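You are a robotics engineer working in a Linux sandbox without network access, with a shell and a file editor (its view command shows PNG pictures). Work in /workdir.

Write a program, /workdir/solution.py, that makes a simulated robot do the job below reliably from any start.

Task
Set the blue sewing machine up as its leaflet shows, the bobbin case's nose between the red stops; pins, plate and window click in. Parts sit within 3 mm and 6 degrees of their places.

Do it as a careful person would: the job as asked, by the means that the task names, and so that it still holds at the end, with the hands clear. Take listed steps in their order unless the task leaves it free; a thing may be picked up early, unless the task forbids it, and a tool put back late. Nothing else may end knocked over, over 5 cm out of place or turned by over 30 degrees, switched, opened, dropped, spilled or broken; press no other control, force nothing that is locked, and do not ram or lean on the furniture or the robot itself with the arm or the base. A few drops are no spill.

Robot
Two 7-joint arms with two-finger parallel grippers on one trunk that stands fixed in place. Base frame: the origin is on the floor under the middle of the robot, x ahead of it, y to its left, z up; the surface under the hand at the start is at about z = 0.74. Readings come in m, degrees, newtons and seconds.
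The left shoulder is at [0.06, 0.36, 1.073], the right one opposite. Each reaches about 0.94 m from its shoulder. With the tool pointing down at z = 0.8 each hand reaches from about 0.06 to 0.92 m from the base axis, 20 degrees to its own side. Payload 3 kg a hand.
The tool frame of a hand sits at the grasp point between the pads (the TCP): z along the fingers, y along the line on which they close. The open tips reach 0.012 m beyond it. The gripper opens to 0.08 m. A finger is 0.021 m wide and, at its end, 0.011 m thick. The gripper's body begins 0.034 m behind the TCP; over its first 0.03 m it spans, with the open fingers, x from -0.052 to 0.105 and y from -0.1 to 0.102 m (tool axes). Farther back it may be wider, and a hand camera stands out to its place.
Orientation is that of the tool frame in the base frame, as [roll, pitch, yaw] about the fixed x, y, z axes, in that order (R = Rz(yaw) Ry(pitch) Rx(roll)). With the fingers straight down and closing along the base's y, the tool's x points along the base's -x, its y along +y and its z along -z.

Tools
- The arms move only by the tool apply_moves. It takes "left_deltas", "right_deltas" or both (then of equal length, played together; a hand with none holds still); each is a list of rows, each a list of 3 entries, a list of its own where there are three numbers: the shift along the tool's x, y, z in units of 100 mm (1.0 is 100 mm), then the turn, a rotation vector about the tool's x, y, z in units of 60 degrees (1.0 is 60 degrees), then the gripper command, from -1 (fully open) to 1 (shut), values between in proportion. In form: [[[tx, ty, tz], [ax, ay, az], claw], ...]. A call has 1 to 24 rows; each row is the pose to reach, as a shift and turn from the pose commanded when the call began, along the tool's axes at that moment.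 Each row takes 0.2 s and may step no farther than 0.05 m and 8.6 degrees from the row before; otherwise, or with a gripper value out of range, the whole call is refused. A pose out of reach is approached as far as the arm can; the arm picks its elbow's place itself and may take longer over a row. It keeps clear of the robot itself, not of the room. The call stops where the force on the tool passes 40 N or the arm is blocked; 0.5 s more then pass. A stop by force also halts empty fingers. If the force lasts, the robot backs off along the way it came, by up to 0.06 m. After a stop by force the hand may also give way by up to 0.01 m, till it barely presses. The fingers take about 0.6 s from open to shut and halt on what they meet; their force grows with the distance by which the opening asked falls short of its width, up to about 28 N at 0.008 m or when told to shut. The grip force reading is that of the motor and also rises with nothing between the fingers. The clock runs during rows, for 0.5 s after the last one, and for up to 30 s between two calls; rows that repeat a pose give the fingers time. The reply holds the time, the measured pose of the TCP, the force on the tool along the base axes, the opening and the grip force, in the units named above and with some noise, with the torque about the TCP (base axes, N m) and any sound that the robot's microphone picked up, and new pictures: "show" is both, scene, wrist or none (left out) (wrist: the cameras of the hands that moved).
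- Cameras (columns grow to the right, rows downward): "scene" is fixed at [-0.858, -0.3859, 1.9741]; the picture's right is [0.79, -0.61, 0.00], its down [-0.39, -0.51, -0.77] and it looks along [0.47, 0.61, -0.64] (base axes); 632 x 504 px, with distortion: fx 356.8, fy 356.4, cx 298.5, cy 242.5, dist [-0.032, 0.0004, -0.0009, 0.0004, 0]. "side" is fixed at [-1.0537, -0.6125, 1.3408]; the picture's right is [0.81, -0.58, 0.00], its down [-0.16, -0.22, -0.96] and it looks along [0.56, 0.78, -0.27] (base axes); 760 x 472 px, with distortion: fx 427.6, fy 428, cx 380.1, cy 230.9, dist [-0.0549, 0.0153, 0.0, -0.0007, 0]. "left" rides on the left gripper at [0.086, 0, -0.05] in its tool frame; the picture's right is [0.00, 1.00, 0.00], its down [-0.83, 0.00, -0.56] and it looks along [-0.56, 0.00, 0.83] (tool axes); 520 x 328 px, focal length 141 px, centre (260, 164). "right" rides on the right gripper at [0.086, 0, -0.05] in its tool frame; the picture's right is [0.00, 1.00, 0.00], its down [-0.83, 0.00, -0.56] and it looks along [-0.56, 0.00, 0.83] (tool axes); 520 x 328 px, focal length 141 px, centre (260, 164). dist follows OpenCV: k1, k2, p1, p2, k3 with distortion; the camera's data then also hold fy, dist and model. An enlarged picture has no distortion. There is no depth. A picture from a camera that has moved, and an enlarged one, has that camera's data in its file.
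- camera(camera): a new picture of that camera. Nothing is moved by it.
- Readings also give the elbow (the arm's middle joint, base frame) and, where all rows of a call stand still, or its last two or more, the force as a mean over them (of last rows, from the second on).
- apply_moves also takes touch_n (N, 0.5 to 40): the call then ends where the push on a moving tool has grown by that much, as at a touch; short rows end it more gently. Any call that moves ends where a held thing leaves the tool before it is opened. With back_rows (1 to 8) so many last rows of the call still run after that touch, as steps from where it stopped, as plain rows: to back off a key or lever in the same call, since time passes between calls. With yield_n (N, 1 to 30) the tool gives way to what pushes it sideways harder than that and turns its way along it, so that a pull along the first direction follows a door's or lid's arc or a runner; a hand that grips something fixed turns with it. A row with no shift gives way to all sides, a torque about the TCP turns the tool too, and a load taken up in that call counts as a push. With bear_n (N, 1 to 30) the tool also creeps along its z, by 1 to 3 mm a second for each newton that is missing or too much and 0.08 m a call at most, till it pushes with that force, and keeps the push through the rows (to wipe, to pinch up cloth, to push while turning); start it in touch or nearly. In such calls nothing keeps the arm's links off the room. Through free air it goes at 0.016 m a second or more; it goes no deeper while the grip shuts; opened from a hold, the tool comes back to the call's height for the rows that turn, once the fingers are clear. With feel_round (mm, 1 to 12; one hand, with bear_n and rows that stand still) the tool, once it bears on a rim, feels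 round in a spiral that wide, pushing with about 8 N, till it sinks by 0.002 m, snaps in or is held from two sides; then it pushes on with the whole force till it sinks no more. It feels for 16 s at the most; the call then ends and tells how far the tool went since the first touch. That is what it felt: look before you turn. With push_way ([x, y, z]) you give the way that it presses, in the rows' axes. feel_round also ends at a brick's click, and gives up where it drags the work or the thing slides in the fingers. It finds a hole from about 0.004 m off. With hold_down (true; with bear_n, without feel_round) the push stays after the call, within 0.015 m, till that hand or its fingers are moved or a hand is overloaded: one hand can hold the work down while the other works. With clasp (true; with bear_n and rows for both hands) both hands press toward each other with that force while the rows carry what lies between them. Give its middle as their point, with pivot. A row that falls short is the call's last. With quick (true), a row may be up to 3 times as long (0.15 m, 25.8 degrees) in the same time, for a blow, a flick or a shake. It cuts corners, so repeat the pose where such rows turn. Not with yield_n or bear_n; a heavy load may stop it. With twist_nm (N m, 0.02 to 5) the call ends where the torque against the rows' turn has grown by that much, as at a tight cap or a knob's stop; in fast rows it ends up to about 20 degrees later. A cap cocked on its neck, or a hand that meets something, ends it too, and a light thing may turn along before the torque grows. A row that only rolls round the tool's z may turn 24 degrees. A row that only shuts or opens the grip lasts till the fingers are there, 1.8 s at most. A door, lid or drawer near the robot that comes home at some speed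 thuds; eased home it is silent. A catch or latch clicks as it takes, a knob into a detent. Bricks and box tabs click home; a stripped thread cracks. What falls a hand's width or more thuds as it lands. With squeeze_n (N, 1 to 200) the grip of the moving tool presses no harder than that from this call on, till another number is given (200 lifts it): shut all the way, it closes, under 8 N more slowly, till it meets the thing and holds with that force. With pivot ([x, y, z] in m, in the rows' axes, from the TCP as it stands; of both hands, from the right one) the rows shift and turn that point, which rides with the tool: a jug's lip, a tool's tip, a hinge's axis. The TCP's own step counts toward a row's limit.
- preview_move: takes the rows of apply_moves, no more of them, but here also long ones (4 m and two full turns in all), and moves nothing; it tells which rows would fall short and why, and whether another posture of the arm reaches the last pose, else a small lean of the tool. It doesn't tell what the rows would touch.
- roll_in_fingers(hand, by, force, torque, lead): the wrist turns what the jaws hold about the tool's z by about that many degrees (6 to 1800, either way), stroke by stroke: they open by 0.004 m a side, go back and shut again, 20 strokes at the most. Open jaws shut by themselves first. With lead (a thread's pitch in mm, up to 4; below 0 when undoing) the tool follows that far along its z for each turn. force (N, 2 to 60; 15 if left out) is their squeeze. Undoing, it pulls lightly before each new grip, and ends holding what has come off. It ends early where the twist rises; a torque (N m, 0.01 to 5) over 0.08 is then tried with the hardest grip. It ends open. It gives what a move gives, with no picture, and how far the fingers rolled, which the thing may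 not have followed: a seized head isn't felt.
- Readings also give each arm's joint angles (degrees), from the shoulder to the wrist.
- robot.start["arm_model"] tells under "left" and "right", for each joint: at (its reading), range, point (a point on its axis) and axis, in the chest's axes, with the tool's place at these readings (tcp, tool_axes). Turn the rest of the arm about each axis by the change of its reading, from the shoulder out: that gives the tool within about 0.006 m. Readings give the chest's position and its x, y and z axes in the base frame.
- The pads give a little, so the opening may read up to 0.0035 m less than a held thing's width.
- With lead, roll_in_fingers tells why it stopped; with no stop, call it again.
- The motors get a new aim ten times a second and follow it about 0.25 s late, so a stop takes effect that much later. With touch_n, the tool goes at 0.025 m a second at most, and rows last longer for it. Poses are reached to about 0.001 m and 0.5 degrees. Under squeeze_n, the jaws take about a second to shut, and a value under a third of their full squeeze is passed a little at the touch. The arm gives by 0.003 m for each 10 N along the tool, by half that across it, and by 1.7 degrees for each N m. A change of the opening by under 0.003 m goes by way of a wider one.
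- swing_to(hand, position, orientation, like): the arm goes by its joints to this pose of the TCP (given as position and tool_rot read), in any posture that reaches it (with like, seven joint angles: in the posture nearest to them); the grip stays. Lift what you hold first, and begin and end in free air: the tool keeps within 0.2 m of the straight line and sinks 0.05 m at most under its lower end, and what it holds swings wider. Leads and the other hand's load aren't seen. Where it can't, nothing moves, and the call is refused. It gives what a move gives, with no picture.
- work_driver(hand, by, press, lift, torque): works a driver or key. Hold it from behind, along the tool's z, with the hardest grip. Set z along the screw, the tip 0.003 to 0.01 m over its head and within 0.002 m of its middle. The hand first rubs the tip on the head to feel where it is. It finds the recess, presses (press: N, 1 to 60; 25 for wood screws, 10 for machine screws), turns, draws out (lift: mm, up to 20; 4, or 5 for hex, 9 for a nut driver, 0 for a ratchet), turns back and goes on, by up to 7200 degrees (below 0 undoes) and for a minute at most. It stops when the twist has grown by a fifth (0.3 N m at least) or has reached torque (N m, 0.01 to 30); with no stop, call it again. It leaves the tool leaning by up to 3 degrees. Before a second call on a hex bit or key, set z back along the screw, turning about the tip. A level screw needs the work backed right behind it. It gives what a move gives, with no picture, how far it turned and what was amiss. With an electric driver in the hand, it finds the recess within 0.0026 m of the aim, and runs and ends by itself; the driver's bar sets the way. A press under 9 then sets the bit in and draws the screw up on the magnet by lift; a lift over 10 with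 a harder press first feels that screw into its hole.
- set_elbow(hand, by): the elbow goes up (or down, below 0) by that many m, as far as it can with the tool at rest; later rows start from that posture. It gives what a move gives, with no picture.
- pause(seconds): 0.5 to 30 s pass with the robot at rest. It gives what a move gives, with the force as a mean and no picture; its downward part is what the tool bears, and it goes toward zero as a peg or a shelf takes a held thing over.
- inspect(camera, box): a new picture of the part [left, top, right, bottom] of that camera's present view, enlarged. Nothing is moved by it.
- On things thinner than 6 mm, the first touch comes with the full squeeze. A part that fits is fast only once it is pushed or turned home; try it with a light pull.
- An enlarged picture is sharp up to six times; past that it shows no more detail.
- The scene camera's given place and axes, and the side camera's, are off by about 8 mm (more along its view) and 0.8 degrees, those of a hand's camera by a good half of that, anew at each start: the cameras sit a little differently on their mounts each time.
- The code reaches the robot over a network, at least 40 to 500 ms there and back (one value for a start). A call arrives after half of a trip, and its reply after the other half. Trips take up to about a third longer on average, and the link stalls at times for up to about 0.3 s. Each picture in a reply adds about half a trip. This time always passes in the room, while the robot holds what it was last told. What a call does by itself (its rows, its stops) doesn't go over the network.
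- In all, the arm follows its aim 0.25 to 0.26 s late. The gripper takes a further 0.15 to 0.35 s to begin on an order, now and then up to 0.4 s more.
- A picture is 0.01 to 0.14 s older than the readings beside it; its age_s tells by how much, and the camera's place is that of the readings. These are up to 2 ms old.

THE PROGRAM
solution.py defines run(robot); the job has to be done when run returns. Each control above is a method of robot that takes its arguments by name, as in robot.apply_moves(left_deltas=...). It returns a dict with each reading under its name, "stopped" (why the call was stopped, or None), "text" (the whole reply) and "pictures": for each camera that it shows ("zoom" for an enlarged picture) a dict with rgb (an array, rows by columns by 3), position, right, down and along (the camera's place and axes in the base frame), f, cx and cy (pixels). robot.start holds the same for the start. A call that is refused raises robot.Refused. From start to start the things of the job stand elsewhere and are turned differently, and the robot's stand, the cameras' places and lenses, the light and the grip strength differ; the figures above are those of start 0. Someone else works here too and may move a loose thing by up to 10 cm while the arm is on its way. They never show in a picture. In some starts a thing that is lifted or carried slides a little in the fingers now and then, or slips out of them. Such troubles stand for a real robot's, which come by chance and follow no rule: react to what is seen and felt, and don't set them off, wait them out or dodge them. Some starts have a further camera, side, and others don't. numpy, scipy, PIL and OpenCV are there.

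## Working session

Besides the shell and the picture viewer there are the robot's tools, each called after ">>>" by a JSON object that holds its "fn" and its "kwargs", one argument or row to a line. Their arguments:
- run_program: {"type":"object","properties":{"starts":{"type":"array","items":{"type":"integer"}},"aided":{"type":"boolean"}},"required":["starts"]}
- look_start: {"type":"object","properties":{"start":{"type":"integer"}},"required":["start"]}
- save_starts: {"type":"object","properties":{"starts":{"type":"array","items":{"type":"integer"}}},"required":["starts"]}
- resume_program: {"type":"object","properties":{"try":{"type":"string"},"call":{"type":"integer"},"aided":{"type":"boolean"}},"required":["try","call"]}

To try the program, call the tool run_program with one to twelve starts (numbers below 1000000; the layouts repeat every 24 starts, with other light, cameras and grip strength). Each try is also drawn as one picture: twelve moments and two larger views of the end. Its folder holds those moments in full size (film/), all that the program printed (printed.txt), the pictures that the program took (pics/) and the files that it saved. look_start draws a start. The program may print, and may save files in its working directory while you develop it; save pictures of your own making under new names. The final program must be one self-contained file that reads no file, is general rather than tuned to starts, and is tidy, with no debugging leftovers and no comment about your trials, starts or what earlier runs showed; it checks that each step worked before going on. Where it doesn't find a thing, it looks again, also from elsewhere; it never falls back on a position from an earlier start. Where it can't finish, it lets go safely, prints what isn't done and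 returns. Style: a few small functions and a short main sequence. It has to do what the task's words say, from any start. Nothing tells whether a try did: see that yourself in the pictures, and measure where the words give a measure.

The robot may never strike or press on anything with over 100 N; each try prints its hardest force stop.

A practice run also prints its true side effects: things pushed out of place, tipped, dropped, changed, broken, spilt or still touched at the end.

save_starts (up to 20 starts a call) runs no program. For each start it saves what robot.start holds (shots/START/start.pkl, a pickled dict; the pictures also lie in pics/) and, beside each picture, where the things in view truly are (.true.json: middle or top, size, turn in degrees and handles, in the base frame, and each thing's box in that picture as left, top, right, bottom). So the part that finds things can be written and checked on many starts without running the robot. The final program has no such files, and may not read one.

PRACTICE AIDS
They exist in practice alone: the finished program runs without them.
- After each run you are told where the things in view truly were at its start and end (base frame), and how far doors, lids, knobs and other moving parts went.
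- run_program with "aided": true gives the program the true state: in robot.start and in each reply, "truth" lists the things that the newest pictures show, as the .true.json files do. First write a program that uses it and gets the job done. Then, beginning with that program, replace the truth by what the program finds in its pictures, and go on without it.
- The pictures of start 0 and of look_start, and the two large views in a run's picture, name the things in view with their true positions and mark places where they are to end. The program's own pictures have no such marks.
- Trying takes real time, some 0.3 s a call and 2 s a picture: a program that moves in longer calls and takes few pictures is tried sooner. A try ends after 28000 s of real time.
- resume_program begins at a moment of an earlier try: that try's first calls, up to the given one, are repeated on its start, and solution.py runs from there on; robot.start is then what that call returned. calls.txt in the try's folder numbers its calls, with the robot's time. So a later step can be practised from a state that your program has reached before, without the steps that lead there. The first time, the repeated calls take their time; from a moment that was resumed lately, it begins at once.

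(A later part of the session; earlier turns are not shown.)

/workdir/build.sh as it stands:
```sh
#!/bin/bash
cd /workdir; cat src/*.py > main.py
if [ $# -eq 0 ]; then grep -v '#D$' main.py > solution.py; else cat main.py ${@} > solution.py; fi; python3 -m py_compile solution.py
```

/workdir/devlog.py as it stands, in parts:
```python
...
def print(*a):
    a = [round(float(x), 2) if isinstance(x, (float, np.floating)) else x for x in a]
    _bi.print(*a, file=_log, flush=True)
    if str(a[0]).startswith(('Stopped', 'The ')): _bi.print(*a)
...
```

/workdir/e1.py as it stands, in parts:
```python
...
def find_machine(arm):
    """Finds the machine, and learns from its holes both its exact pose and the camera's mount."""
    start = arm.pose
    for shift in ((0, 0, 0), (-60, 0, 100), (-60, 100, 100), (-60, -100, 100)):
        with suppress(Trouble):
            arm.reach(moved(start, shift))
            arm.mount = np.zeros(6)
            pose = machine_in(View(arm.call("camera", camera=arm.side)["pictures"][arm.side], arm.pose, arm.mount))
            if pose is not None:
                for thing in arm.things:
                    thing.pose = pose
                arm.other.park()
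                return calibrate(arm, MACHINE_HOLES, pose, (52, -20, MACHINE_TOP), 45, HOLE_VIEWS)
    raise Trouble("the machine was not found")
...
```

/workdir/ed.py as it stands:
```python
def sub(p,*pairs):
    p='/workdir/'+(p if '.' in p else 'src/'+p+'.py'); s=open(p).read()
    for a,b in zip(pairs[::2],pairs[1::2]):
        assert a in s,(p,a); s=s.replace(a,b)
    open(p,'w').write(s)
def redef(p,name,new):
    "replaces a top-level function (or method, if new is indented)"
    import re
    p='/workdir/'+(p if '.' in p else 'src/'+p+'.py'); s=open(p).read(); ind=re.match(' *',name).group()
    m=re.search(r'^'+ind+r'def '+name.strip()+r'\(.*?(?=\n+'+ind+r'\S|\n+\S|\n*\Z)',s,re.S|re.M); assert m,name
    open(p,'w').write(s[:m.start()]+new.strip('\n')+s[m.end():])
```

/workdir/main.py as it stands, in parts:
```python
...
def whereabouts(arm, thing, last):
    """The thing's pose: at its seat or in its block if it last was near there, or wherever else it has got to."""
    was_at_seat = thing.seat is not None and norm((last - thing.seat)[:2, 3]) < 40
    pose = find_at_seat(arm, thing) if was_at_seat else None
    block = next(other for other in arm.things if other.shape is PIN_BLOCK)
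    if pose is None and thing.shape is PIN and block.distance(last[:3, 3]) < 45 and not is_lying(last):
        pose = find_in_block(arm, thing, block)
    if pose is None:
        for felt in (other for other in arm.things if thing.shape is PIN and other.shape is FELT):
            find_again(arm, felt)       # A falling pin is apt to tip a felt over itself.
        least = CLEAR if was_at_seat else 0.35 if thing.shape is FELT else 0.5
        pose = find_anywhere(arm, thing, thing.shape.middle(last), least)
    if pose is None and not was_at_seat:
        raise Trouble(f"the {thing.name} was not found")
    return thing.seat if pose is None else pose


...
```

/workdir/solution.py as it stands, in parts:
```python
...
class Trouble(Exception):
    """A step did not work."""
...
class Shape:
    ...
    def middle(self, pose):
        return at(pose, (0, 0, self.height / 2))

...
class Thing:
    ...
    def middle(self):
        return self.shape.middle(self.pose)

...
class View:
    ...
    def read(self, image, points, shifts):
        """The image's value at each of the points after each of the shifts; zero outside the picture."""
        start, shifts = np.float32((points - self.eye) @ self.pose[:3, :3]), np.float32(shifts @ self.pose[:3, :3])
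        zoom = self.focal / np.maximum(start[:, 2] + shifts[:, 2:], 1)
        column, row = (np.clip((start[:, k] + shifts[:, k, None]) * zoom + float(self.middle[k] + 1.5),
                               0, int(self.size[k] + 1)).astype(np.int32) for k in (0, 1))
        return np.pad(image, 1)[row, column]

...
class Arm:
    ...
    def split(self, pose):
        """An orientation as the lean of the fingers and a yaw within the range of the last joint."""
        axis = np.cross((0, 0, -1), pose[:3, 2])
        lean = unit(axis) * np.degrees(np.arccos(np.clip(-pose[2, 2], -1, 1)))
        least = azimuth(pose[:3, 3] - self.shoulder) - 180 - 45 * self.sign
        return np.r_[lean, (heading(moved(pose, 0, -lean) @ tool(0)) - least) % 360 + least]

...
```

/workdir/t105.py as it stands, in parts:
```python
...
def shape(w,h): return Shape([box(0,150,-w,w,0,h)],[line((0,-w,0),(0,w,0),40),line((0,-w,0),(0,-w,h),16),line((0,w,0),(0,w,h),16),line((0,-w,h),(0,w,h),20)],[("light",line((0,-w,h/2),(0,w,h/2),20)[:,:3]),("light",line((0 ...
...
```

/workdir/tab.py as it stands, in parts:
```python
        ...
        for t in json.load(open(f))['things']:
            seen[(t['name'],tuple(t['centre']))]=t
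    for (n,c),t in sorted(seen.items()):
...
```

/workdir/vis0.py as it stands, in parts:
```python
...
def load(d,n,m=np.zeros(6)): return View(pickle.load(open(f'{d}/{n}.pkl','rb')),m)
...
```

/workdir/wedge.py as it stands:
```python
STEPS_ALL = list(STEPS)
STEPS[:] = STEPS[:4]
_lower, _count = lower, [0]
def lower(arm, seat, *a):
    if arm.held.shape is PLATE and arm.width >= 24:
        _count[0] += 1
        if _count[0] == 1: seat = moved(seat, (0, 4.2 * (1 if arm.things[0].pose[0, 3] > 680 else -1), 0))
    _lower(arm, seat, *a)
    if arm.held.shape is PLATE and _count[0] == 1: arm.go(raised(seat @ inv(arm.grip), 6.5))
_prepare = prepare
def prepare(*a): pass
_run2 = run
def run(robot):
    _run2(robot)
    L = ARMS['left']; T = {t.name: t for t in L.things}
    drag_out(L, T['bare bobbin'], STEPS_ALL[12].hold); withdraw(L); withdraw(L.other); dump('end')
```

View /workdir/runs/076_start259/film.png

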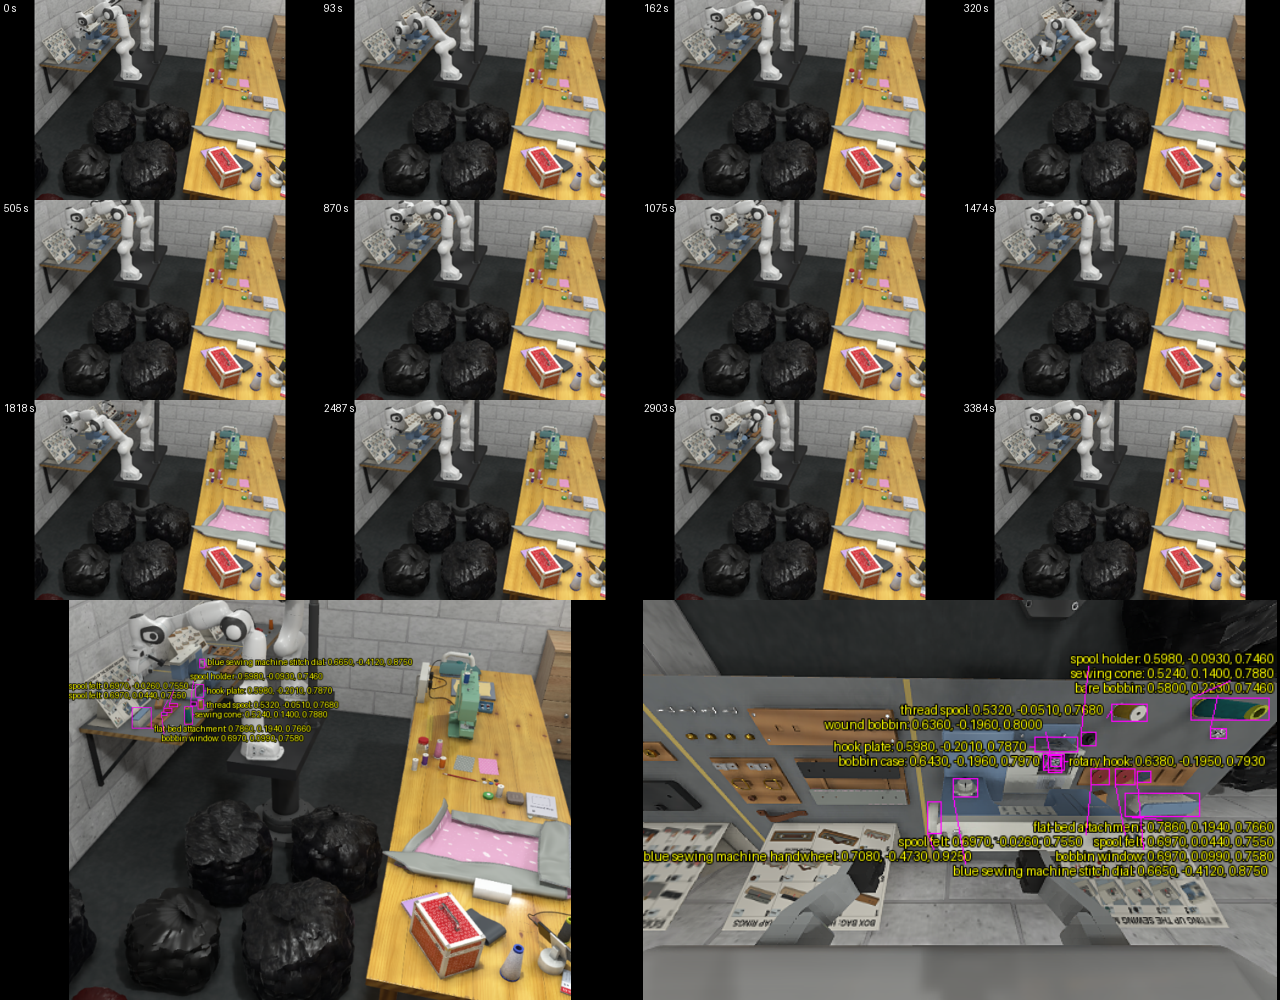

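```bash
cd /workdir; for s in 259 262; do echo "== $s"; awk 'NR>=100 && NR<=300 {printf "%s:%s(%s) ", $1, substr($4,1,1), int($2)}' runs/076_start$s/calls.txt; echo; done; sed -n 1,3p runs/076_start259/calls.txt; grep -h -E "^== window" -A12 runs/07[0-5]_*/log.txt | grep -E "way|width|lowered|held|Trying" | awk '/way/{printf "\n"} {printf "%s |", $0}' | sed 's/(0, 0, 0)//g; s/agree [0-9. ]*shift 0//; s/  */ /g' | cut -c1-200
```

```text
== 259
100:a(173) 101:a(176) 102:a(177) 103:a(179) 104:p(180) 105:a(183) 106:i(184) 107:a(186) 108:a(188) 109:a(190) 110:a(191) 111:p(192) 112:a(198) 113:a(200) 114:p(200) 115:a(205) 116:i(205) 117:p(206) 118:a(208) 119:a(210) 120:a(213) 121:a(215) 122:a(216) 123:p(217) 124:a(219) 125:i(220) 126:a(222) 127:a(224) 128:a(227) 129:a(230) 130:a(232) 131:a(235) 132:a(236) 133:a(238) 134:p(238) 135:a(240) 136:a(241) 137:a(244) 138:a(245) 139:p(246) 140:a(248) 141:a(250) 142:i(250) 143:p(251) 144:a(257) 145:a(260) 146:i(261) 147:p(261) 148:a(263) 149:a(266) 150:a(268) 151:a(270) 152:a(271) 153:p(272) 154:a(277) 155:a(281) 156:i(281) 157:a(283) 158:a(286) 159:a(288) 160:a(291) 161:a(294) 162:a(296) 163:a(298) 164:a(299) 165:p(300) 166:a(301) 167:a(303) 168:a(305) 169:a(307) 170:p(307) 171:a(309) 172:a(314) 173:i(314) 174:p(315) 175:a(317) 176:a(319) 177:a(322) 178:a(324) 179:a(325) 180:p(326) 181:a(330) 182:i(331) 183:a(333) 184:a(335) 185:a(338) 186:a(341) 187:a(343) 188:a(345) 189:a(347) 190:a(348) 191:p(349) 192:a(351) 193:a(352) 194:a(356) 195:a(361) 196:a(362) 197:a(363) 198:a(367) 199:a(372) 200:a(373) 201:a(374) 202:a(378) 203:a(384) 204:a(385) 205:a(386) 206:a(390) 207:a(391) 208:a(393) 209:p(394) 210:a(399) 211:p(400) 212:a(403) 213:i(403) 214:p(404) 215:a(405) 216:i(405) 217:p(406) 218:a(407) 219:i(407) 220:p(408) 221:a(410) 222:i(411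) 223:p(413) 224:a(416) 225:i(416) 226:p(417) 227:a(422) 228:i(423) 229:p(425) 230:a(429) 231:i(429) 232:p(431) 233:a(433) 234:i(433) 235:p(436) 236:a(438) 237:i(438) 238:p(440) 239:a(442) 240:i(442) 241:p(445) 242:a(447) 243:i(447) 244:p(449) 245:a(452) 246:i(452) 247:p(454) 248:a(456) 249:i(456) 250:p(459) 251:a(461) 252:i(462) 253:p(464) 254:a(467) 255:i(467) 256:p(469) 257:a(471) 258:p(471) 259:a(475) 260:i(475) 261:p(477) 262:a(480) 263:p(481) 264:a(483) 265:i(483) 266:p(485) 267:a(487) 268:p(488) 269:a(492) 270:i(492) 271:p(494) 272:a(498) 273:p(498) 274:a(501) 275:i(501) 276:p(504) 277:a(506) 278:p(507) 279:a(509) 280:i(510) 281:p(512) 282:a(514) 283:i(514) 284:p(516) 285:a(519) 286:p(520) 287:a(522) 288:i(522) 289:p(524) 290:a(527) 291:p(527) 292:a(529) 293:i(529) 294:p(532) 295:a(534) 296:p(534) 297:a(537) 298:i(538) 299:p(538) 300:a(540) 
== 262
100:a(157) 101:a(159) 102:a(161) 103:a(164) 104:a(166) 105:a(167) 106:a(168) 107:p(169) 108:a(170) 109:a(171) 110:a(174) 111:a(175) 112:p(175) 113:a(178) 114:i(178) 115:p(179) 116:a(182) 117:i(182) 118:p(183) 119:a(184) 120:a(187) 121:a(189) 122:a(190) 123:a(192) 124:p(192) 125:a(196) 126:i(196) 127:a(197) 128:a(200) 129:a(202) 130:a(204) 131:a(207) 132:a(209) 133:a(218) 134:a(219) 135:a(221) 136:a(223) 137:a(224) 138:a(226) 139:p(226) 140:a(227) 141:a(228) 142:a(231) 143:a(232) 144:p(232) 145:a(234) 146:a(238) 147:i(238) 148:p(238) 149:a(240) 150:a(242) 151:a(245) 152:a(246) 153:a(247) 154:p(248) 155:a(252) 156:i(252) 157:a(254) 158:a(257) 159:a(259) 160:a(261) 161:a(264) 162:a(265) 163:a(266) 164:a(269) 165:a(270) 166:a(271) 167:p(271) 168:a(273) 169:a(275) 170:a(278) 171:a(279) 172:p(286) 173:a(288) 174:a(291) 175:i(291) 176:p(292) 177:a(294) 178:a(296) 179:a(298) 180:a(300) 181:a(301) 182:a(303) 183:p(303) 184:a(307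) 185:p(307) 186:a(310) 187:i(310) 188:p(312) 189:a(313) 190:i(313) 191:p(322) 192:a(324) 193:i(324) 194:p(324) 195:a(326) 196:a(328) 197:a(331) 198:a(332) 199:a(333) 200:p(334) 201:a(337) 202:a(339) 203:i(339) 204:a(340) 205:a(343) 206:a(345) 207:a(348) 208:a(350) 209:a(352) 210:a(353) 211:a(354) 212:p(354) 213:a(356) 214:a(357) 215:a(361) 216:a(366) 217:a(367) 218:a(368) 219:a(371) 220:a(376) 221:a(377) 222:a(379) 223:a(382) 224:a(383) 225:p(383) 226:a(384) 227:a(386) 228:a(390) 229:a(395) 230:a(396) 231:a(397) 232:a(401) 233:a(406) 234:a(407) 235:a(408) 236:a(411) 237:a(416) 238:a(417) 239:a(418) 240:a(421) 241:a(423) 242:p(423) 243:a(428) 244:a(429) 245:p(429) 246:a(433) 247:i(433) 248:p(442) 249:a(445) 250:p(445) 251:a(450) 252:i(450) 253:p(451) 254:a(453) 255:a(455) 256:a(457) 257:a(459) 258:a(461) 259:a(462) 260:a(464) 261:a(465) 262:p(465) 263:a(470) 264:s(472) 265:p(472) 266:a(476) 267:i(476) 268:p(476) 269:a(479) 270:p(480) 271:a(485) 272:a(486) 273:a(490) 274:a(491) 275:p(491) 276:a(493) 277:a(494) 278:a(497) 279:a(503) 280:a(504) 281:a(505) 282:a(508) 283:a(513) 284:a(514) 285:a(515) 286:a(519) 287:a(524) 288:a(525) 289:a(526) 290:a(529) 291:a(530) 292:a(532) 293:p(532) 294:a(537) 295:p(537) 296:a(541) 297:i(541) 298:p(541) 299:a(543) 300:i(543) 
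1 1.1 s apply_moves
2 1.4 s camera
3 2.3 s preview_move

 left way (180, 27, ) 2.2 (0, 27, ) 12 | width 21.2 | held 21.2 agree -0.02 -0.02 shift 0 [0. 0. 0.] [-0. -0. -0.] | lowered [-0.21 -0.26 1.4 ] |
 left way (270, np.float64(-0.14170774422602284), (np.float64(30.000009916585075), np.float64(1.997087755530476), np.float64(0.0))) 11.6 (270, np.float64(-0.14170774422602284), (np.float64(30.00000991
 left way (0, 27, ) 1.9 (0, 27, ) 12 | width 20.9 | held 20.9 [0. 0. 0.] [-0. -0. -0.] | lowered [-0.66 0.04 2.1 ] |
 left way (90, 0, (30, 0, 0)) 2.2 (270, 0, (30, 0, 0)) 12 |
 left way (0, 27, ) 2.2 (0, 27, ) 12 | width 20.8 | held 20.8 [0. 0. 0.] [0. 0. 0.] | lowered [-0.36 0.64 1.9 ] |
 left way (270, 0, (30, 0, 0)) 11.6 (270, 0, (30, 0, 0)) 12 |
 left way (180, 27, ) 2.2 (0, 27, ) 12 | width 20.4 | held 20.4 [0. 0. 0.] [-0. -0. 0.] | lowered [-0.3 0.08 1.8 ] |
 left way (270, np.float64(-0.19760952046882885), (np.float64(30.000019283714856), np.float64(-2.063081038834568), np.float64(0.0))) 11.9 (270, np.float64(-0.19760952046882885), (np.float64(30.0000192
 left way (180, 27, ) 2.9 (0, 27, ) 12 | width 20.6 | held 20.6 [0. 0. 0.] [0. 0. 0.] | lowered [ 0.98 -0.57 1.6 ] | lowered [0.38 0.43 2.3 ] |
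 left way (270, np.float64(-1.35438376031092), (np.float64(30.0009058545038), np.float64(0.5440527493342877), np.float64(0.0))) 12.0 (270, np.float64(-1.35438376031092), (np.float64(30.0009058545038),
 left way (180, 27, ) 1.9 (0, 27, ) 12 | width 21.0 | held 21.0 [0. 0. 0.] [ 0. -0. -0.] | lowered [-0.16 -0.41 2.8 ] |
 left way (270, 27, (30, 0, 0)) 6.9 (270, 27, (30, 0, 0)) 10.2 |
 left way (0, 27, ) 2.2 (0, 27, ) 12 | width 20.6 | held 20.6 [0. 0. 0.] [ 0. -0. 0.] | lowered [ 0.05 -0.14 0.6 ] |
 left way (270, 27, (30, 0, 0)) 9.6 (270, 27, (30, 0, 0)) 10.2 |
 left way (180, 27, ) 2.6 (0, 27, ) 12 | width 21.0 | held 21.0 [0. 0. 0.] [-0. -0. -0.] | lowered [0.06 0.19 1.6 ] |
 left way (90, 0, (30, 0, 0)) 12.0 (270, 0, (30, 0, 0)) 12 |
 left way (0, 27, ) 2.9 (0, 27, ) 12 | width 21.1 | held 21.0 [0. 0. 0.] [ 0. 0. -0.] | lowered [-0.04 0.02 0.9 ] |
 left way (90, 0, (30, 0, 0)) 12.0 (270, 0, (30, 0, 0)) 12 |
 left way (0, np.float64(-18.2441876936312), (np.float64(0.16437056029651562), np.float64(0.0), np.float64(0.0))) 2.9 (180, np.float64(-18.2441876936312), (np.float64(0.16437056029651562), np.float64(
 left way (0, 27, ) 11.4 (0, 27, ) 12 | width 20.7 |
 left way (180, 27, ) 2.5 (0, 27, ) 12 | width 20.8 | held 20.8 [0. 0. 0.] [-0. -0. -0.] | lowered [ 0.72 -0.27 1.9 ] |
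 left way (90, 0, (30, 0, 0)) 12.0 (270, 0, (30, 0, 0)) 12 |
 left way (180, 27, ) 2.8 (0, 27, ) 12 | width 20.9 | held 20.9 [0. 0. 0.] [ 0. 0. -0.] | lowered [-0.93 -0.18 2.3 ] |
 left way (90, 0, (30, 0, 0)) 5.2 (270, 0, (30, 0, 0)) 12 |
 left way (0, 27, ) 1.7 (0, 27, ) 12 | width 20.9 | held 20.9 [0. 0. 0.] [ 0. -0. 0.] | lowered [0.5 0.81 2.2 ] |
 left way (270, 10, (40, 0, 0)) 10.9 (270, 10, (40, 0, 0)) 12 |
 left way (0, 27, ) 1.9 (0, 27, ) 12 | width 20.9 | held 20.9 [0. 0. 0.] [-0. -0. 0.] | lowered [ 0.67 -0.24 2.51] |
 left way (270, np.float64(-0.14170774422602284), (np.float64(30.000009916585075), np.float64(1.997087755530476), np.float64(0.0))) 11.6 (270, np.float64(-0.14170774422602284), (np.float64(30.00000991
 left way (0, 27, ) 1.7 (0, 27, ) 12 | width 21.0 | held 21.0 [0. 0. 0.] [ 0. -0. -0.] | lowered [ 0.58 -0.11 1.7 ] |
 left way (270, np.float64(1.4022838955081607), (np.float64(30.000971061789432), np.float64(0.7518773600647322), np.float64(0.0))) 12.0 (270, np.float64(1.4022838955081607), (np.float64(30.00097106178
 left way (0, 27, ) 2.2 (0, 27, ) 12 | width 20.9 | held 20.9 [0. 0. 0.] [ 0. 0. -0.] | lowered [0.03 0.97 1.5 ] |
 left way (90, 0, (30, 0, 0)) 7.0 (270, 0, (30, 0, 0)) 12 |
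 left way (0, 27, ) 1.8 (0, 27, ) 12 | width 21.0 | held 21.0 [0. 0. 0.] [0. 0. 0.] | lowered [-0.38 0.1 1.8 ] |
 left way (90, 0, (30, 0, 0)) 12.0 (270, 0, (30, 0, 0)) 12 |
 left way (0, 27, ) 3.6 (0, 27, ) 12 | width 20.9 | held 20.9 [0. 0. 0.] [ 0. -0. 0.] | lowered [ 0.17 -0.41 1.5 ] |
 left way (90, 0, (30, 0, 0)) 12.0 (270, 0, (30, 0, 0)) 12 |
 left way (0, 27, ) 2.6 (0, 27, ) 12 | width 21.1 | held 21.1 [0. 0. 0.] [-0. -0. -0.] | lowered [ 0.8 -0.33 1.6 ] |
 left way (90, 10, (40, 0, 0)) 9.2 (270, 10, (40, 0, 0)) 12 |
 left way (0, 27, ) 2.1 (0, 27, ) 12 | width 20.8 | held 20.8 [0. 0. 0.] [ 0. -0. -0.] | lowered [-0.09 0.24 1.6 ] |
 left way (270, 0, (30, 0, 0)) 12.0 (270, 0, (30, 0, 0)) 12 |
 left way (0, 27, ) 2.7 (0, 27, ) 12 | width 21.0 | held 21.0 [0. 0. 0.] [-0. -0. -0.] | lowered [-0.36 0.01 1.3 ] |
 left way (90, 0, (30, 0, 0)) 12.0 (270, 0, (30, 0, 0)) 12 |
 left way (180, 27, ) 2.1 (0, 27, ) 12 | width 20.8 | held 20.8 [0. 0. 0.] [ 0. -0. -0.] | lowered [0.07 0.28 1.8 ] |
 left way (90, 0, (30, 0, 0)) 12.0 (270, 0, (30, 0, 0)) 12 |
 left way (0, 27, ) 2.2 (0, 27, ) 12 | width 20.8 | held 20.8 [0. 0. 0.] [0. 0. 0.] | lowered [0.03 0. 1.6 ] |
 left way (270, np.float64(0.27123876125102697), (np.float64(30.000036331094126), np.float64(0.5273524478527882), np.float64(0.0))) 12.0 (270, np.float64(0.27123876125102697), (np.float64(30.000036331
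 left way (180, 27, ) 2.0 (0, 27, ) 12 | width 20.7 | held 20.7 [0. 0. 0.] [-0. -0. -0.] | lowered [0.14 0.4 1.3 ] |
 left way (270, 10, (40, 0, 0)) 3.3 (270, 10, (40, 0, 0)) 12 |
 left way (180, 27, ) 2.2 (0, 27, ) 12 | width 20.9 | [192] stopped in row 1 (left hand): the held thing left the tool |Trying again: the window slipped out of the fingers. |
 left way (0, 27, ) 1.6 (0, 27, ) 12 |
 left way (0, 27, ) 2.1 (0, 27, ) 12 | width 20.5 | held 20.5 [0. 0. 0.] [ 0. 0. -0.] | lowered [0.26 0.03 0.1 ] |
 left way (90, 0, (30, 0, 0)) 12.0 (270, 0, (30, 0, 0)) 12 |
 left way (0, 27, ) 2.3 (0, 27, ) 12 | width 20.7 | held 20.7 [0. 0. 0.] [ 0. 0. -0.] | lowered [ 0.65 -0.39 0.6 ] |
 left way (90, 0, (30, 0, 0)) 12.0 (270, 0, (30, 0, 0)) 12 |
 left way (180, 27, ) 2.1 (0, 27, ) 12 | width 21.3 | held 21.3 agree -0.06 -0.06 shift 0 [0. 0. 0.] [ 0. -0. 0.] | lowered [ 0.07 -0.5 1.29] |
 left way (90, 0, (30, 0, 0)) 12.0 (270, 0, (30, 0, 0)) 12 |
 left way (0, np.float64(-16.350382753170834), (np.float64(0.13201729193836356), np.float64(0.0), np.float64(0.0))) 2.8 (180, np.float64(-16.350382753170834), (np.float64(0.13201729193836356), np.floa
 left way (0, 27, ) 11.4 (0, 27, ) 12 | width 20.8 |
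 left way (180, 27, ) 2.2 (0, 27, ) 12 | width 20.8 | held 20.8 [0. 0. 0.] [ 0. -0. -0.] | lowered [0.16 0.3 1.5 ] |
 left way (270, np.float64(-0.0861318441279657), (np.float64(30.000003663552874), np.float64(2.0136655572011684), np.float64(0.0))) 11.5 (270, np.float64(-0.0861318441279657), (np.float64(30.000003663
 left way (180, np.float64(-22.44222337871191), (np.float64(0.24871772354568064), np.float64(0.0), np.float64(0.0))) 3.4 (180, np.float64(-22.44222337871191), (np.float64(0.24871772354568064), np.floa
 left way (0, 27, ) 12.0 (0, 27, ) 12 | width 20.9 |
 left way (0, 27, ) 1.9 (0, 27, ) 12 | width 21.0 | held 21.0 [0. 0. 0.] [0. 0. 0.] | lowered [0.54 1.21 1.7 ] | lowered [-1.26 -0.69 1.6 ] |
 left way (270, np.float64(-1.6491392704438157), (np.float64(30.00134304213991), np.float64(-0.6124733109094613), np.float64(0.0))) 12.0 (270, np.float64(-1.6491392704438157), (np.float64(30.001343042
 left way (0, 27, ) 1.4 (0, 27, ) 12 | width 21.1 | held 21.2 [0. 0. 0.] [ 0. 0. -0.] | lowered [-0.46 0.26 4.2 ] | [180] the left tool went since the first touch: [-0.0008, 0.0006, -0.0004] / heard: 
 left way (0, 27, ) 2.3 (0, 27, ) 12 | width 21.0 | held 21.0 [0. 0. 0.] [ 0. -0. -0.] | lowered [ 0.13 -0.24 0.8 ] |
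 left way (90, 0, (30, 0, 0)) 12.0 (270, 0, (30, 0, 0)) 12 |
```

```bash
cd /workdir; cp solution.py final_076.py; cp -r src src_076; cat > part.py <<'E'
# partial runs: true poses round the plate and window steps
LAST = 'window'
_let_go, _rub, _check = let_go, rub, check_grip
WATCH = {}
def truth_of(arm, label):
    if 'part' not in WATCH: return
    part, seat = WATCH['part'], WATCH['part'].seat
    rep = arm.robot.inspect(camera=arm.side, box=[130, 40, 390, 260])
    for t in rep.get('truth') or []:
        if part.name.split()[-1] in t['name']:
            print('  TRUE', label, t['name'], 1000 * np.array(t['middle']) - part.shape.middle(seat), t.get('turn', t.get('turned')), '| noted', part.middle - part.shape.middle(seat))
def let_go(arm, *a):
    truth_of(arm, 'before let_go'); _let_go(arm, *a); truth_of(arm, 'after let_go')
def rub(arm, *a):
    _rub(arm, *a); truth_of(arm, 'after rub')
def check_grip(arm):
    _check(arm); truth_of(arm, 'held')
_co2, _rec = carry_out, recover
def carry_out(arm, part, step, seat):
    WATCH.clear()
    if step.name in ('plate', 'window'): WATCH['part'] = part
    _co2(arm, part, step, seat)
    truth_of(arm, 'done')
    if step.name == LAST: raise Trouble('enough')
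COUNT = [0]
def recover(arm, trouble, *things):
    if 'part' in WATCH:
        COUNT[0] += 1
        if COUNT[0] > 2: raise Trouble(f'enough after {trouble}')
    _rec(arm, trouble, *things)
E
python3 -c "
import json,glob
f=glob.glob('shots/*/pics/*.true.json')[0]; d=json.load(open(f)); print(type(d), (d if isinstance(d,list) else list(d.items()))[:2])" | cut -c1-600; ./build.sh devlog.py d1.py part.py
```

```text
<class 'dict'> [('time_s', 0.0), ('things', [{'name': 'rotary hook', 'centre': [0.519, 0.085, 0.746], 'size': [0.042, 0.042, 0.011], 'yaw': -6.0, 'tilt': 0, 'foot_top_z': [0.74, 0.751], 'box': [587, 268, 598, 274]}, {'name': 'bobbin case', 'centre': [0.577, 0.064, 0.746], 'size': [0.03, 0.041, 0.012], 'yaw': -169.0, 'tilt': 0, 'foot_top_z': [0.74, 0.752], 'box': [598, 266, 610, 271]}, {'name': 'wound bobbin', 'centre': [0.596, 0.196, 0.746], 'size': [0.02, 0.02, 0.012], 'yaw': -100.0, 'tilt': 0, 'foot_top_z': [0.74, 0.752]}, {'name': 'bare bobbin', 'centre': [0.607, 0.25, 0.746], 'size': [0.02
```

```bash
cd /workdir; python3 - <<'E'
s=open('part.py').read()
s=s.replace("for t in rep.get('truth') or []:","tr = rep.get('truth') or []\n    for t in tr.get('things', []) if isinstance(tr, dict) else tr:")
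s=s.replace("t['middle']","t['centre']").replace("t.get('turn', t.get('turned'))","t.get('yaw'), 'tilt', t.get('tilt')")
open('part.py','w').write(s)
E
./build.sh devlog.py d1.py part.py; grep -n truth drop.py wedge.py | head -5; python3 -c "import ast;ast.parse(open('solution.py').read())"
```

```text
drop.py:26:            for x in rep.get('truth') or []: SEEN[x['name'], x.get('id', round(x['centre'][0], 2) if 'felt' in x['name'] or x['name'] == 'spool pin' else 0)] = x
```

>>> {"fn": "run_program", "kwargs": {
  "starts": [259,262],
  "aided": true
}}

```text
start 259: the program ran to its end; ended at 530 s after 271 calls; force stops 0; side effects: none; picture: runs/077_start259/film.png
truly, at the start (base frame, m): rotary hook middle [0.607, -0.006, 0.746], turned -30.0 degrees; bobbin case middle [0.619, 0.07, 0.746], turned -148.0 degrees; wound bobbin middle [0.621, 0.133, 0.746], turned -166.0 degrees; bare bobbin middle [0.58, 0.223, 0.746], turned -83.0 degrees; flat-bed attachment middle [0.786, 0.194, 0.766], turned 93.0 degrees; spool felt middle [0.697, 0.044, 0.755], turned -90.0 degrees; spool felt middle [0.697, -0.026, 0.755], turned -90.0 degrees; sewing cone middle [0.524, 0.14, 0.788], turned 28.0 degrees; thread spool middle [0.532, -0.051, 0.768], turned -84.0 degrees; spool holder middle [0.598, -0.093, 0.746], turned 171.0 degrees; hook plate middle [0.697, 0.179, 0.755], turned -90.0 degrees; bobbin window middle [0.697, 0.099, 0.758], turned -90.0 degrees; spool pin middle [0.777, 0.003, 0.793], turned -70.0 degrees; spool pin middle [0.796, -0.049, 0.793], turned -70.0 degrees; blue sewing machine stitch dial middle [0.665, -0.412, 0.875], turned to 0.0 degrees (shut 0.0, open 240.0); blue sewing machine handwheel middle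 [0.708, -0.474, 0.925], turned to 0.0 degrees (shut 0.0, open 360.0)
truly, at the end (base frame, m): rotary hook middle [0.641, -0.195, 0.793], turned 60.0 degrees; bobbin case middle [0.647, -0.195, 0.797], turned -91.0 degrees; wound bobbin middle [0.642, -0.196, 0.8], turned 23.0 degrees; bare bobbin middle [0.58, 0.223, 0.746], turned -83.0 degrees; flat-bed attachment middle [0.786, 0.194, 0.766], turned 93.0 degrees; spool felt middle [0.697, 0.044, 0.755], turned -90.0 degrees; spool felt middle [0.697, -0.026, 0.755], turned -90.0 degrees; sewing cone middle [0.524, 0.14, 0.788], turned 28.0 degrees; thread spool middle [0.532, -0.051, 0.768], turned -84.0 degrees; spool holder middle [0.598, -0.093, 0.746], turned 171.0 degrees; hook plate middle [0.64, -0.195, 0.81], turned -90.0 degrees; bobbin window middle [0.64, -0.195, 0.815], turned -91.0 degrees; spool pin middle [0.777, 0.003, 0.793], turned -70.0 degrees; spool pin middle [0.796, -0.049, 0.793], turned -70.0 degrees; blue sewing machine handwheel middle [0.708, -0.474, 0.925], turned to -0.0 degrees (shut 0.0, open 360.0); blue sewing machine stitch dial middle [0.665, -0.412, 0.875], turned to 0.0 degrees (shut 0.0, open 240.0)
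truly, parts that move: blue sewing machine stitch dial turns from 0 (shut) to 240 (open) degrees: 0 at the start, 0 to 0 on the way, 0 at the end; blue sewing machine handwheel turns from 0 (shut) to 360 (open) degrees: 0 at the start, 0 to 0 on the way, -0 at the end
Stopped: enough. Not fitted: window, attachment, right pin, left pin, left felt, right felt, spool, cone, bare bobbin, spool holder.

start 262: the program ran to its end; ended at 390 s after 236 calls; force stops 0; side effects: none; picture: runs/077_start262/film.png
truly, at the start (base frame, m): rotary hook middle [0.57, 0.393, 0.746], turned -80.0 degrees; bobbin case middle [0.609, 0.071, 0.746], turned -160.0 degrees; wound bobbin middle [0.564, 0.22, 0.746], turned -106.0 degrees; bare bobbin middle [0.616, 0.26, 0.746], turned -82.0 degrees; flat-bed attachment middle [0.844, 0.293, 0.766], turned -83.0 degrees; spool felt middle [0.744, 0.149, 0.755], turned -93.0 degrees; spool felt middle [0.74, 0.079, 0.755], turned -93.0 degrees; sewing cone middle [0.662, 0.388, 0.788], turned -160.0 degrees; thread spool middle [0.549, -0.013, 0.768], turned -69.0 degrees; spool holder middle [0.653, 0.173, 0.746], turned -87.0 degrees; hook plate middle [0.752, 0.284, 0.755], turned -93.0 degrees; bobbin window middle [0.747, 0.204, 0.758], turned -93.0 degrees; spool pin middle [0.866, 0.097, 0.793], turned -106.0 degrees; spool pin middle [0.851, 0.044, 0.793], turned -106.0 degrees; blue sewing machine stitch dial middle [0.715, -0.312, 0.875], turned to 0.0 degrees (shut 0.0, open 240.0); blue sewing machine middle [0.708, -0.2, 0.869], turned -90.0 degrees
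truly, at the end (base frame, m): rotary hook middle [0.689, -0.096, 0.793], turned -119.0 degrees; bobbin case middle [0.694, -0.096, 0.797], turned -90.0 degrees; wound bobbin middle [0.688, -0.097, 0.8], turned -135.0 degrees; bare bobbin middle [0.616, 0.26, 0.746], turned -82.0 degrees; flat-bed attachment middle [0.844, 0.293, 0.766], turned -83.0 degrees; spool felt middle [0.744, 0.149, 0.755], turned -93.0 degrees; spool felt middle [0.74, 0.079, 0.755], turned -93.0 degrees; sewing cone middle [0.662, 0.388, 0.788], turned -160.0 degrees; thread spool middle [0.549, -0.013, 0.768], turned -69.0 degrees; spool holder middle [0.653, 0.173, 0.746], turned -87.0 degrees; hook plate middle [0.69, -0.095, 0.81], turned -90.0 degrees; bobbin window middle [0.69, -0.095, 0.815], turned -91.0 degrees; spool pin middle [0.866, 0.097, 0.793], turned -106.0 degrees; spool pin middle [0.851, 0.044, 0.793], turned -106.0 degrees; blue sewing machine handwheel middle [0.758, -0.374, 0.925], turned to 0.0 degrees (shut 0.0, open 360.0); blue sewing machine stitch dial middle [0.715, -0.312, 0.875], turned to 0.0 degrees (shut 0.0, open 240.0)
truly, parts that move: blue sewing machine stitch dial turns from 0 (shut) to 240 (open) degrees: 0 at the start, 0 to 0 on the way, 0 at the end; blue sewing machine handwheel turns from 0 (shut) to 360 (open) degrees: 0 at the start, 0 to 0 on the way, 0 at the end
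Stopped: enough. Not fitted: window, attachment, right pin, left pin, left felt, right felt, spool, cone, bare bobbin, spool holder.
```

```bash
cd /workdir; for s in 259 262; do echo "#### $s"; sed -n '/^== plate/,$p' runs/077_start$s/log.txt | grep -v "\] pic" | sed 's/np.float64//g' | cut -c1-170 | head -70; done
```

```text
#### 259
== plate: call 202, clock 395, cpu 58
  left way (0, 27, (0, 28, 0)) 7.5 (0, 27, (0, 28, 0)) 12
  measure plate [-0.36 -0.31  0.  ] -0.1 0.95
  width 25.9
  held 25.9 agree 0.45 0.45 shift 0 [0. 0. 0.] [-0.  0. -0.]
  TRUE held hook plate [-0.2   2.08 25.2 ] -91.0 tilt 2 | noted [ 0.27  1.34 26.76]
  lowered [-0.1   0.82  4.5 ]
  TRUE before let_go hook plate [-1.2   1.08  5.2 ] -91.0 tilt 0 | noted [-0.15  0.78  4.59]
  TRUE after let_go hook plate [-1.2   2.08  5.2 ] -91.0 tilt 0 | noted [0. 0. 0.]
   [230] stopped in row 11 (left hand): touch
  pressed [ 0.7  -1.32  4.64] 0 [0.01 0.03 0.02]
   [231] heard: snap
  TRUE after rub hook plate [-0.2   0.08  0.2 ] -90.0 tilt 0 | noted [0. 0. 0.]
  pressed [-0.1   0.48 -0.46] 1 [ 0.16  0.09 -0.03]
  TRUE done hook plate [-0.2   0.08  0.2 ] -90.0 tilt 0 | noted [0. 0. 0.]
== window: call 237, clock 458, cpu 60
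  left way (0, 27, (0, 0, 0)) 2.1 (0, 27, (0, 0, 0)) 12
  measure window [-0.11 -0.06  0.  ] -0.5 0.89
  width 21.1
  held 21.1 agree 0.04 0.04 shift 0 [0. 0. 0.] [ 0. -0. -0.]
  TRUE held bobbin window [-0.2   0.08 23.2 ] -91.0 tilt 1 | noted [ 0.51  0.53 22.4 ]
  lowered [0.61 0.   0.9 ]
  TRUE before let_go bobbin window [-0.2   0.08  1.2 ] -91.0 tilt 1 | noted [ 0.61 -0.01  0.9 ]
  TRUE after let_go bobbin window [-0.2   0.08  1.2 ] -91.0 tilt 0 | noted [0. 0. 0.]
   [265] heard: snap
  pressed [-0.27 -0.02 -0.08] 2 [ 0.02 -0.01  0.01]
  TRUE done bobbin window [-0.2   0.08  0.2 ] -91.0 tilt 0 | noted [0. 0. 0.]
Stopped: enough. Not fitted: window, attachment, right pin, left pin, left felt, right felt, spool, cone, bare bobbin, spool holder.
== end: call 271, clock 530, cpu 74
#### 262
== plate: call 172, clock 280, cpu 37
  left way (180, 27, (0, -28, 0)) 4.1 (0, 27, (0, -28, 0)) 12
  measure plate [ 0.35 -0.48  0.  ] 0.1 0.95
  width 26.2
  held 26.2 agree 0.74 0.74 shift 0 [0. 0. 0.] [-0. -0. -0.]
  TRUE held hook plate [ 0.59 -1.29 24.2 ] -90.0 tilt 0 | noted [ 0.63 -0.47 24.54]
   [191] stopped in row 6 (left hand): touch
  lowered [-0.28 -0.79  4.8 ]
  TRUE before let_go hook plate [-0.41 -1.29  4.2 ] -90.0 tilt 0 | noted [-0.26 -0.81  4.75]
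  TRUE after let_go hook plate [-0.41 -0.29  1.2 ] -90.0 tilt 0 | noted [0. 0. 0.]
   [199] heard: snap
  pressed [-0.51 -0.09 -0.56] 1 [ 0.08  0.06 -0.05]
  TRUE done hook plate [-0.41 -0.29  0.2 ] -90.0 tilt 0 | noted [0. 0. 0.]
== window: call 201, clock 325, cpu 39
  left way (0, 27, (0, 0, 0)) 2.1 (0, 27, (0, 0, 0)) 12
  measure window [-0.01 -0.84  0.  ] -0.5 0.94
  width 21.0
  held 21.0 agree 0.13 0.13 shift 0 [0. 0. 0.] [-0. -0. -0.]
  TRUE held bobbin window [ 0.59 -0.29 24.2 ] -90.0 tilt 1 | noted [ 1.05 -0.53 23.7 ]
  lowered [0.64 0.05 1.9 ]
  TRUE before let_go bobbin window [ 0.59 -0.29  2.2 ] -90.0 tilt 1 | noted [0.67 0.11 1.9 ]
  TRUE after let_go bobbin window [-0.41 -0.29  1.2 ] -90.0 tilt 0 | noted [0. 0. 0.]
   [229] heard: snap / stopped in row 14 (left hand): touch
  pressed [-0.08 -0.49  0.22] 2 [ 0.02 -0.01  0.03]
  TRUE done bobbin window [-0.41 -0.29  0.2 ] -91.0 tilt 0 | noted [0. 0. 0.]
Stopped: enough. Not fitted: window, attachment, right pin, left pin, left felt, right felt, spool, cone, bare bobbin, spool holder.
  swing left 1 [69.5, -23.8, -67.7, 115.5, -22.8, 75.2, 9.7]
== end: call 236, clock 390, cpu 51
```

```bash
cd /workdir; ./build.sh; cmp solution.py final_076.py && echo same; for d in runs/077_start259 runs/077_start262 runs/075_start240 runs/075_start242 runs/075_start243 runs/075_start244 runs/075_start245 runs/075_start250; do echo $d $(ls -l --time-style=+%H:%M:%S $d/p0002.pkl $d/ck_hook.pkl $d/ck_end.pkl $d/film.png | awk '{print $6, $7}' | sed 's/runs.*\///'); done; nproc
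```

```text
same
runs/077_start259 12:16:05 ck_end.pkl 12:05:58 ck_hook.pkl 00:00:00 film.png 12:03:19 p0002.pkl
runs/077_start262 12:14:07 ck_end.pkl 12:05:24 ck_hook.pkl 00:00:00 film.png 12:03:20 p0002.pkl
runs/075_start240 07:11:02 ck_end.pkl 06:58:57 ck_hook.pkl 00:00:00 film.png 06:56:04 p0002.pkl
runs/075_start242 07:10:42 ck_end.pkl 06:59:15 ck_hook.pkl 00:00:00 film.png 06:56:25 p0002.pkl
runs/075_start243 07:13:32 ck_end.pkl 06:59:02 ck_hook.pkl 00:00:00 film.png 06:56:04 p0002.pkl
runs/075_start244 07:27:06 ck_end.pkl 06:59:07 ck_hook.pkl 00:00:00 film.png 06:56:24 p0002.pkl
runs/075_start245 07:10:46 ck_end.pkl 06:58:47 ck_hook.pkl 00:00:00 film.png 06:56:03 p0002.pkl
runs/075_start250 07:11:14 ck_end.pkl 06:58:22 ck_hook.pkl 00:00:00 film.png 06:55:43 p0002.pkl
2
```

```bash
cd /workdir; grep -n -B2 -A12 "^class Thing" src/*.py | cut -c1-150; python3 - <<'E'
from ed import *
sub('e_find','''    if pose is None and not was_at_seat:
        raise''','''    thing.losses += pose is None
    if pose is None and (not was_at_seat or thing.losses > 2):
        raise''')
E
```

```text
src/b_shapes.py-187-
src/b_shapes.py-188-@dataclass(eq=False)
src/b_shapes.py:189:class Thing:
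src/b_shapes.py-190-    name: str
src/b_shapes.py-191-    shape: Shape
src/b_shapes.py-192-    pose: np.ndarray = None       # None while its place is not known
src/b_shapes.py-193-    seat: np.ndarray = None       # the pose in which it is to end
src/b_shapes.py-194-    misses: int = 0               # grows as the fingers fail to get it
src/b_shapes.py-195-
src/b_shapes.py-196-    @property
src/b_shapes.py-197-    def middle(self):
src/b_shapes.py-198-        return self.shape.middle(self.pose)
src/b_shapes.py-199-
src/b_shapes.py-200-    def distance(self, points):
src/b_shapes.py-201-        return distance(self.shape.solids, at(inv(self.pose), points))
```

```bash
cd /workdir; python3 - <<'E'
from ed import *
sub('b_shapes','''    misses: int = 0               # grows as the fingers fail to get it
''','''    misses: int = 0               # grows as the fingers fail to get it
    losses: int = 0               # how often a search for it was in vain
''')
E
./build.sh; diff final_076.py solution.py; python3 -c "import solution; print(solution.Thing('a', solution.PIN).losses)"; cp solution.py final_078.py
```

```text
318a319
>     losses: int = 0               # how often a search for it was in vain
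1125c1126,1127
<     if pose is None and not was_at_seat:
---
>     thing.losses += pose is None
>     if pose is None and (not was_at_seat or thing.losses > 2):
0
```

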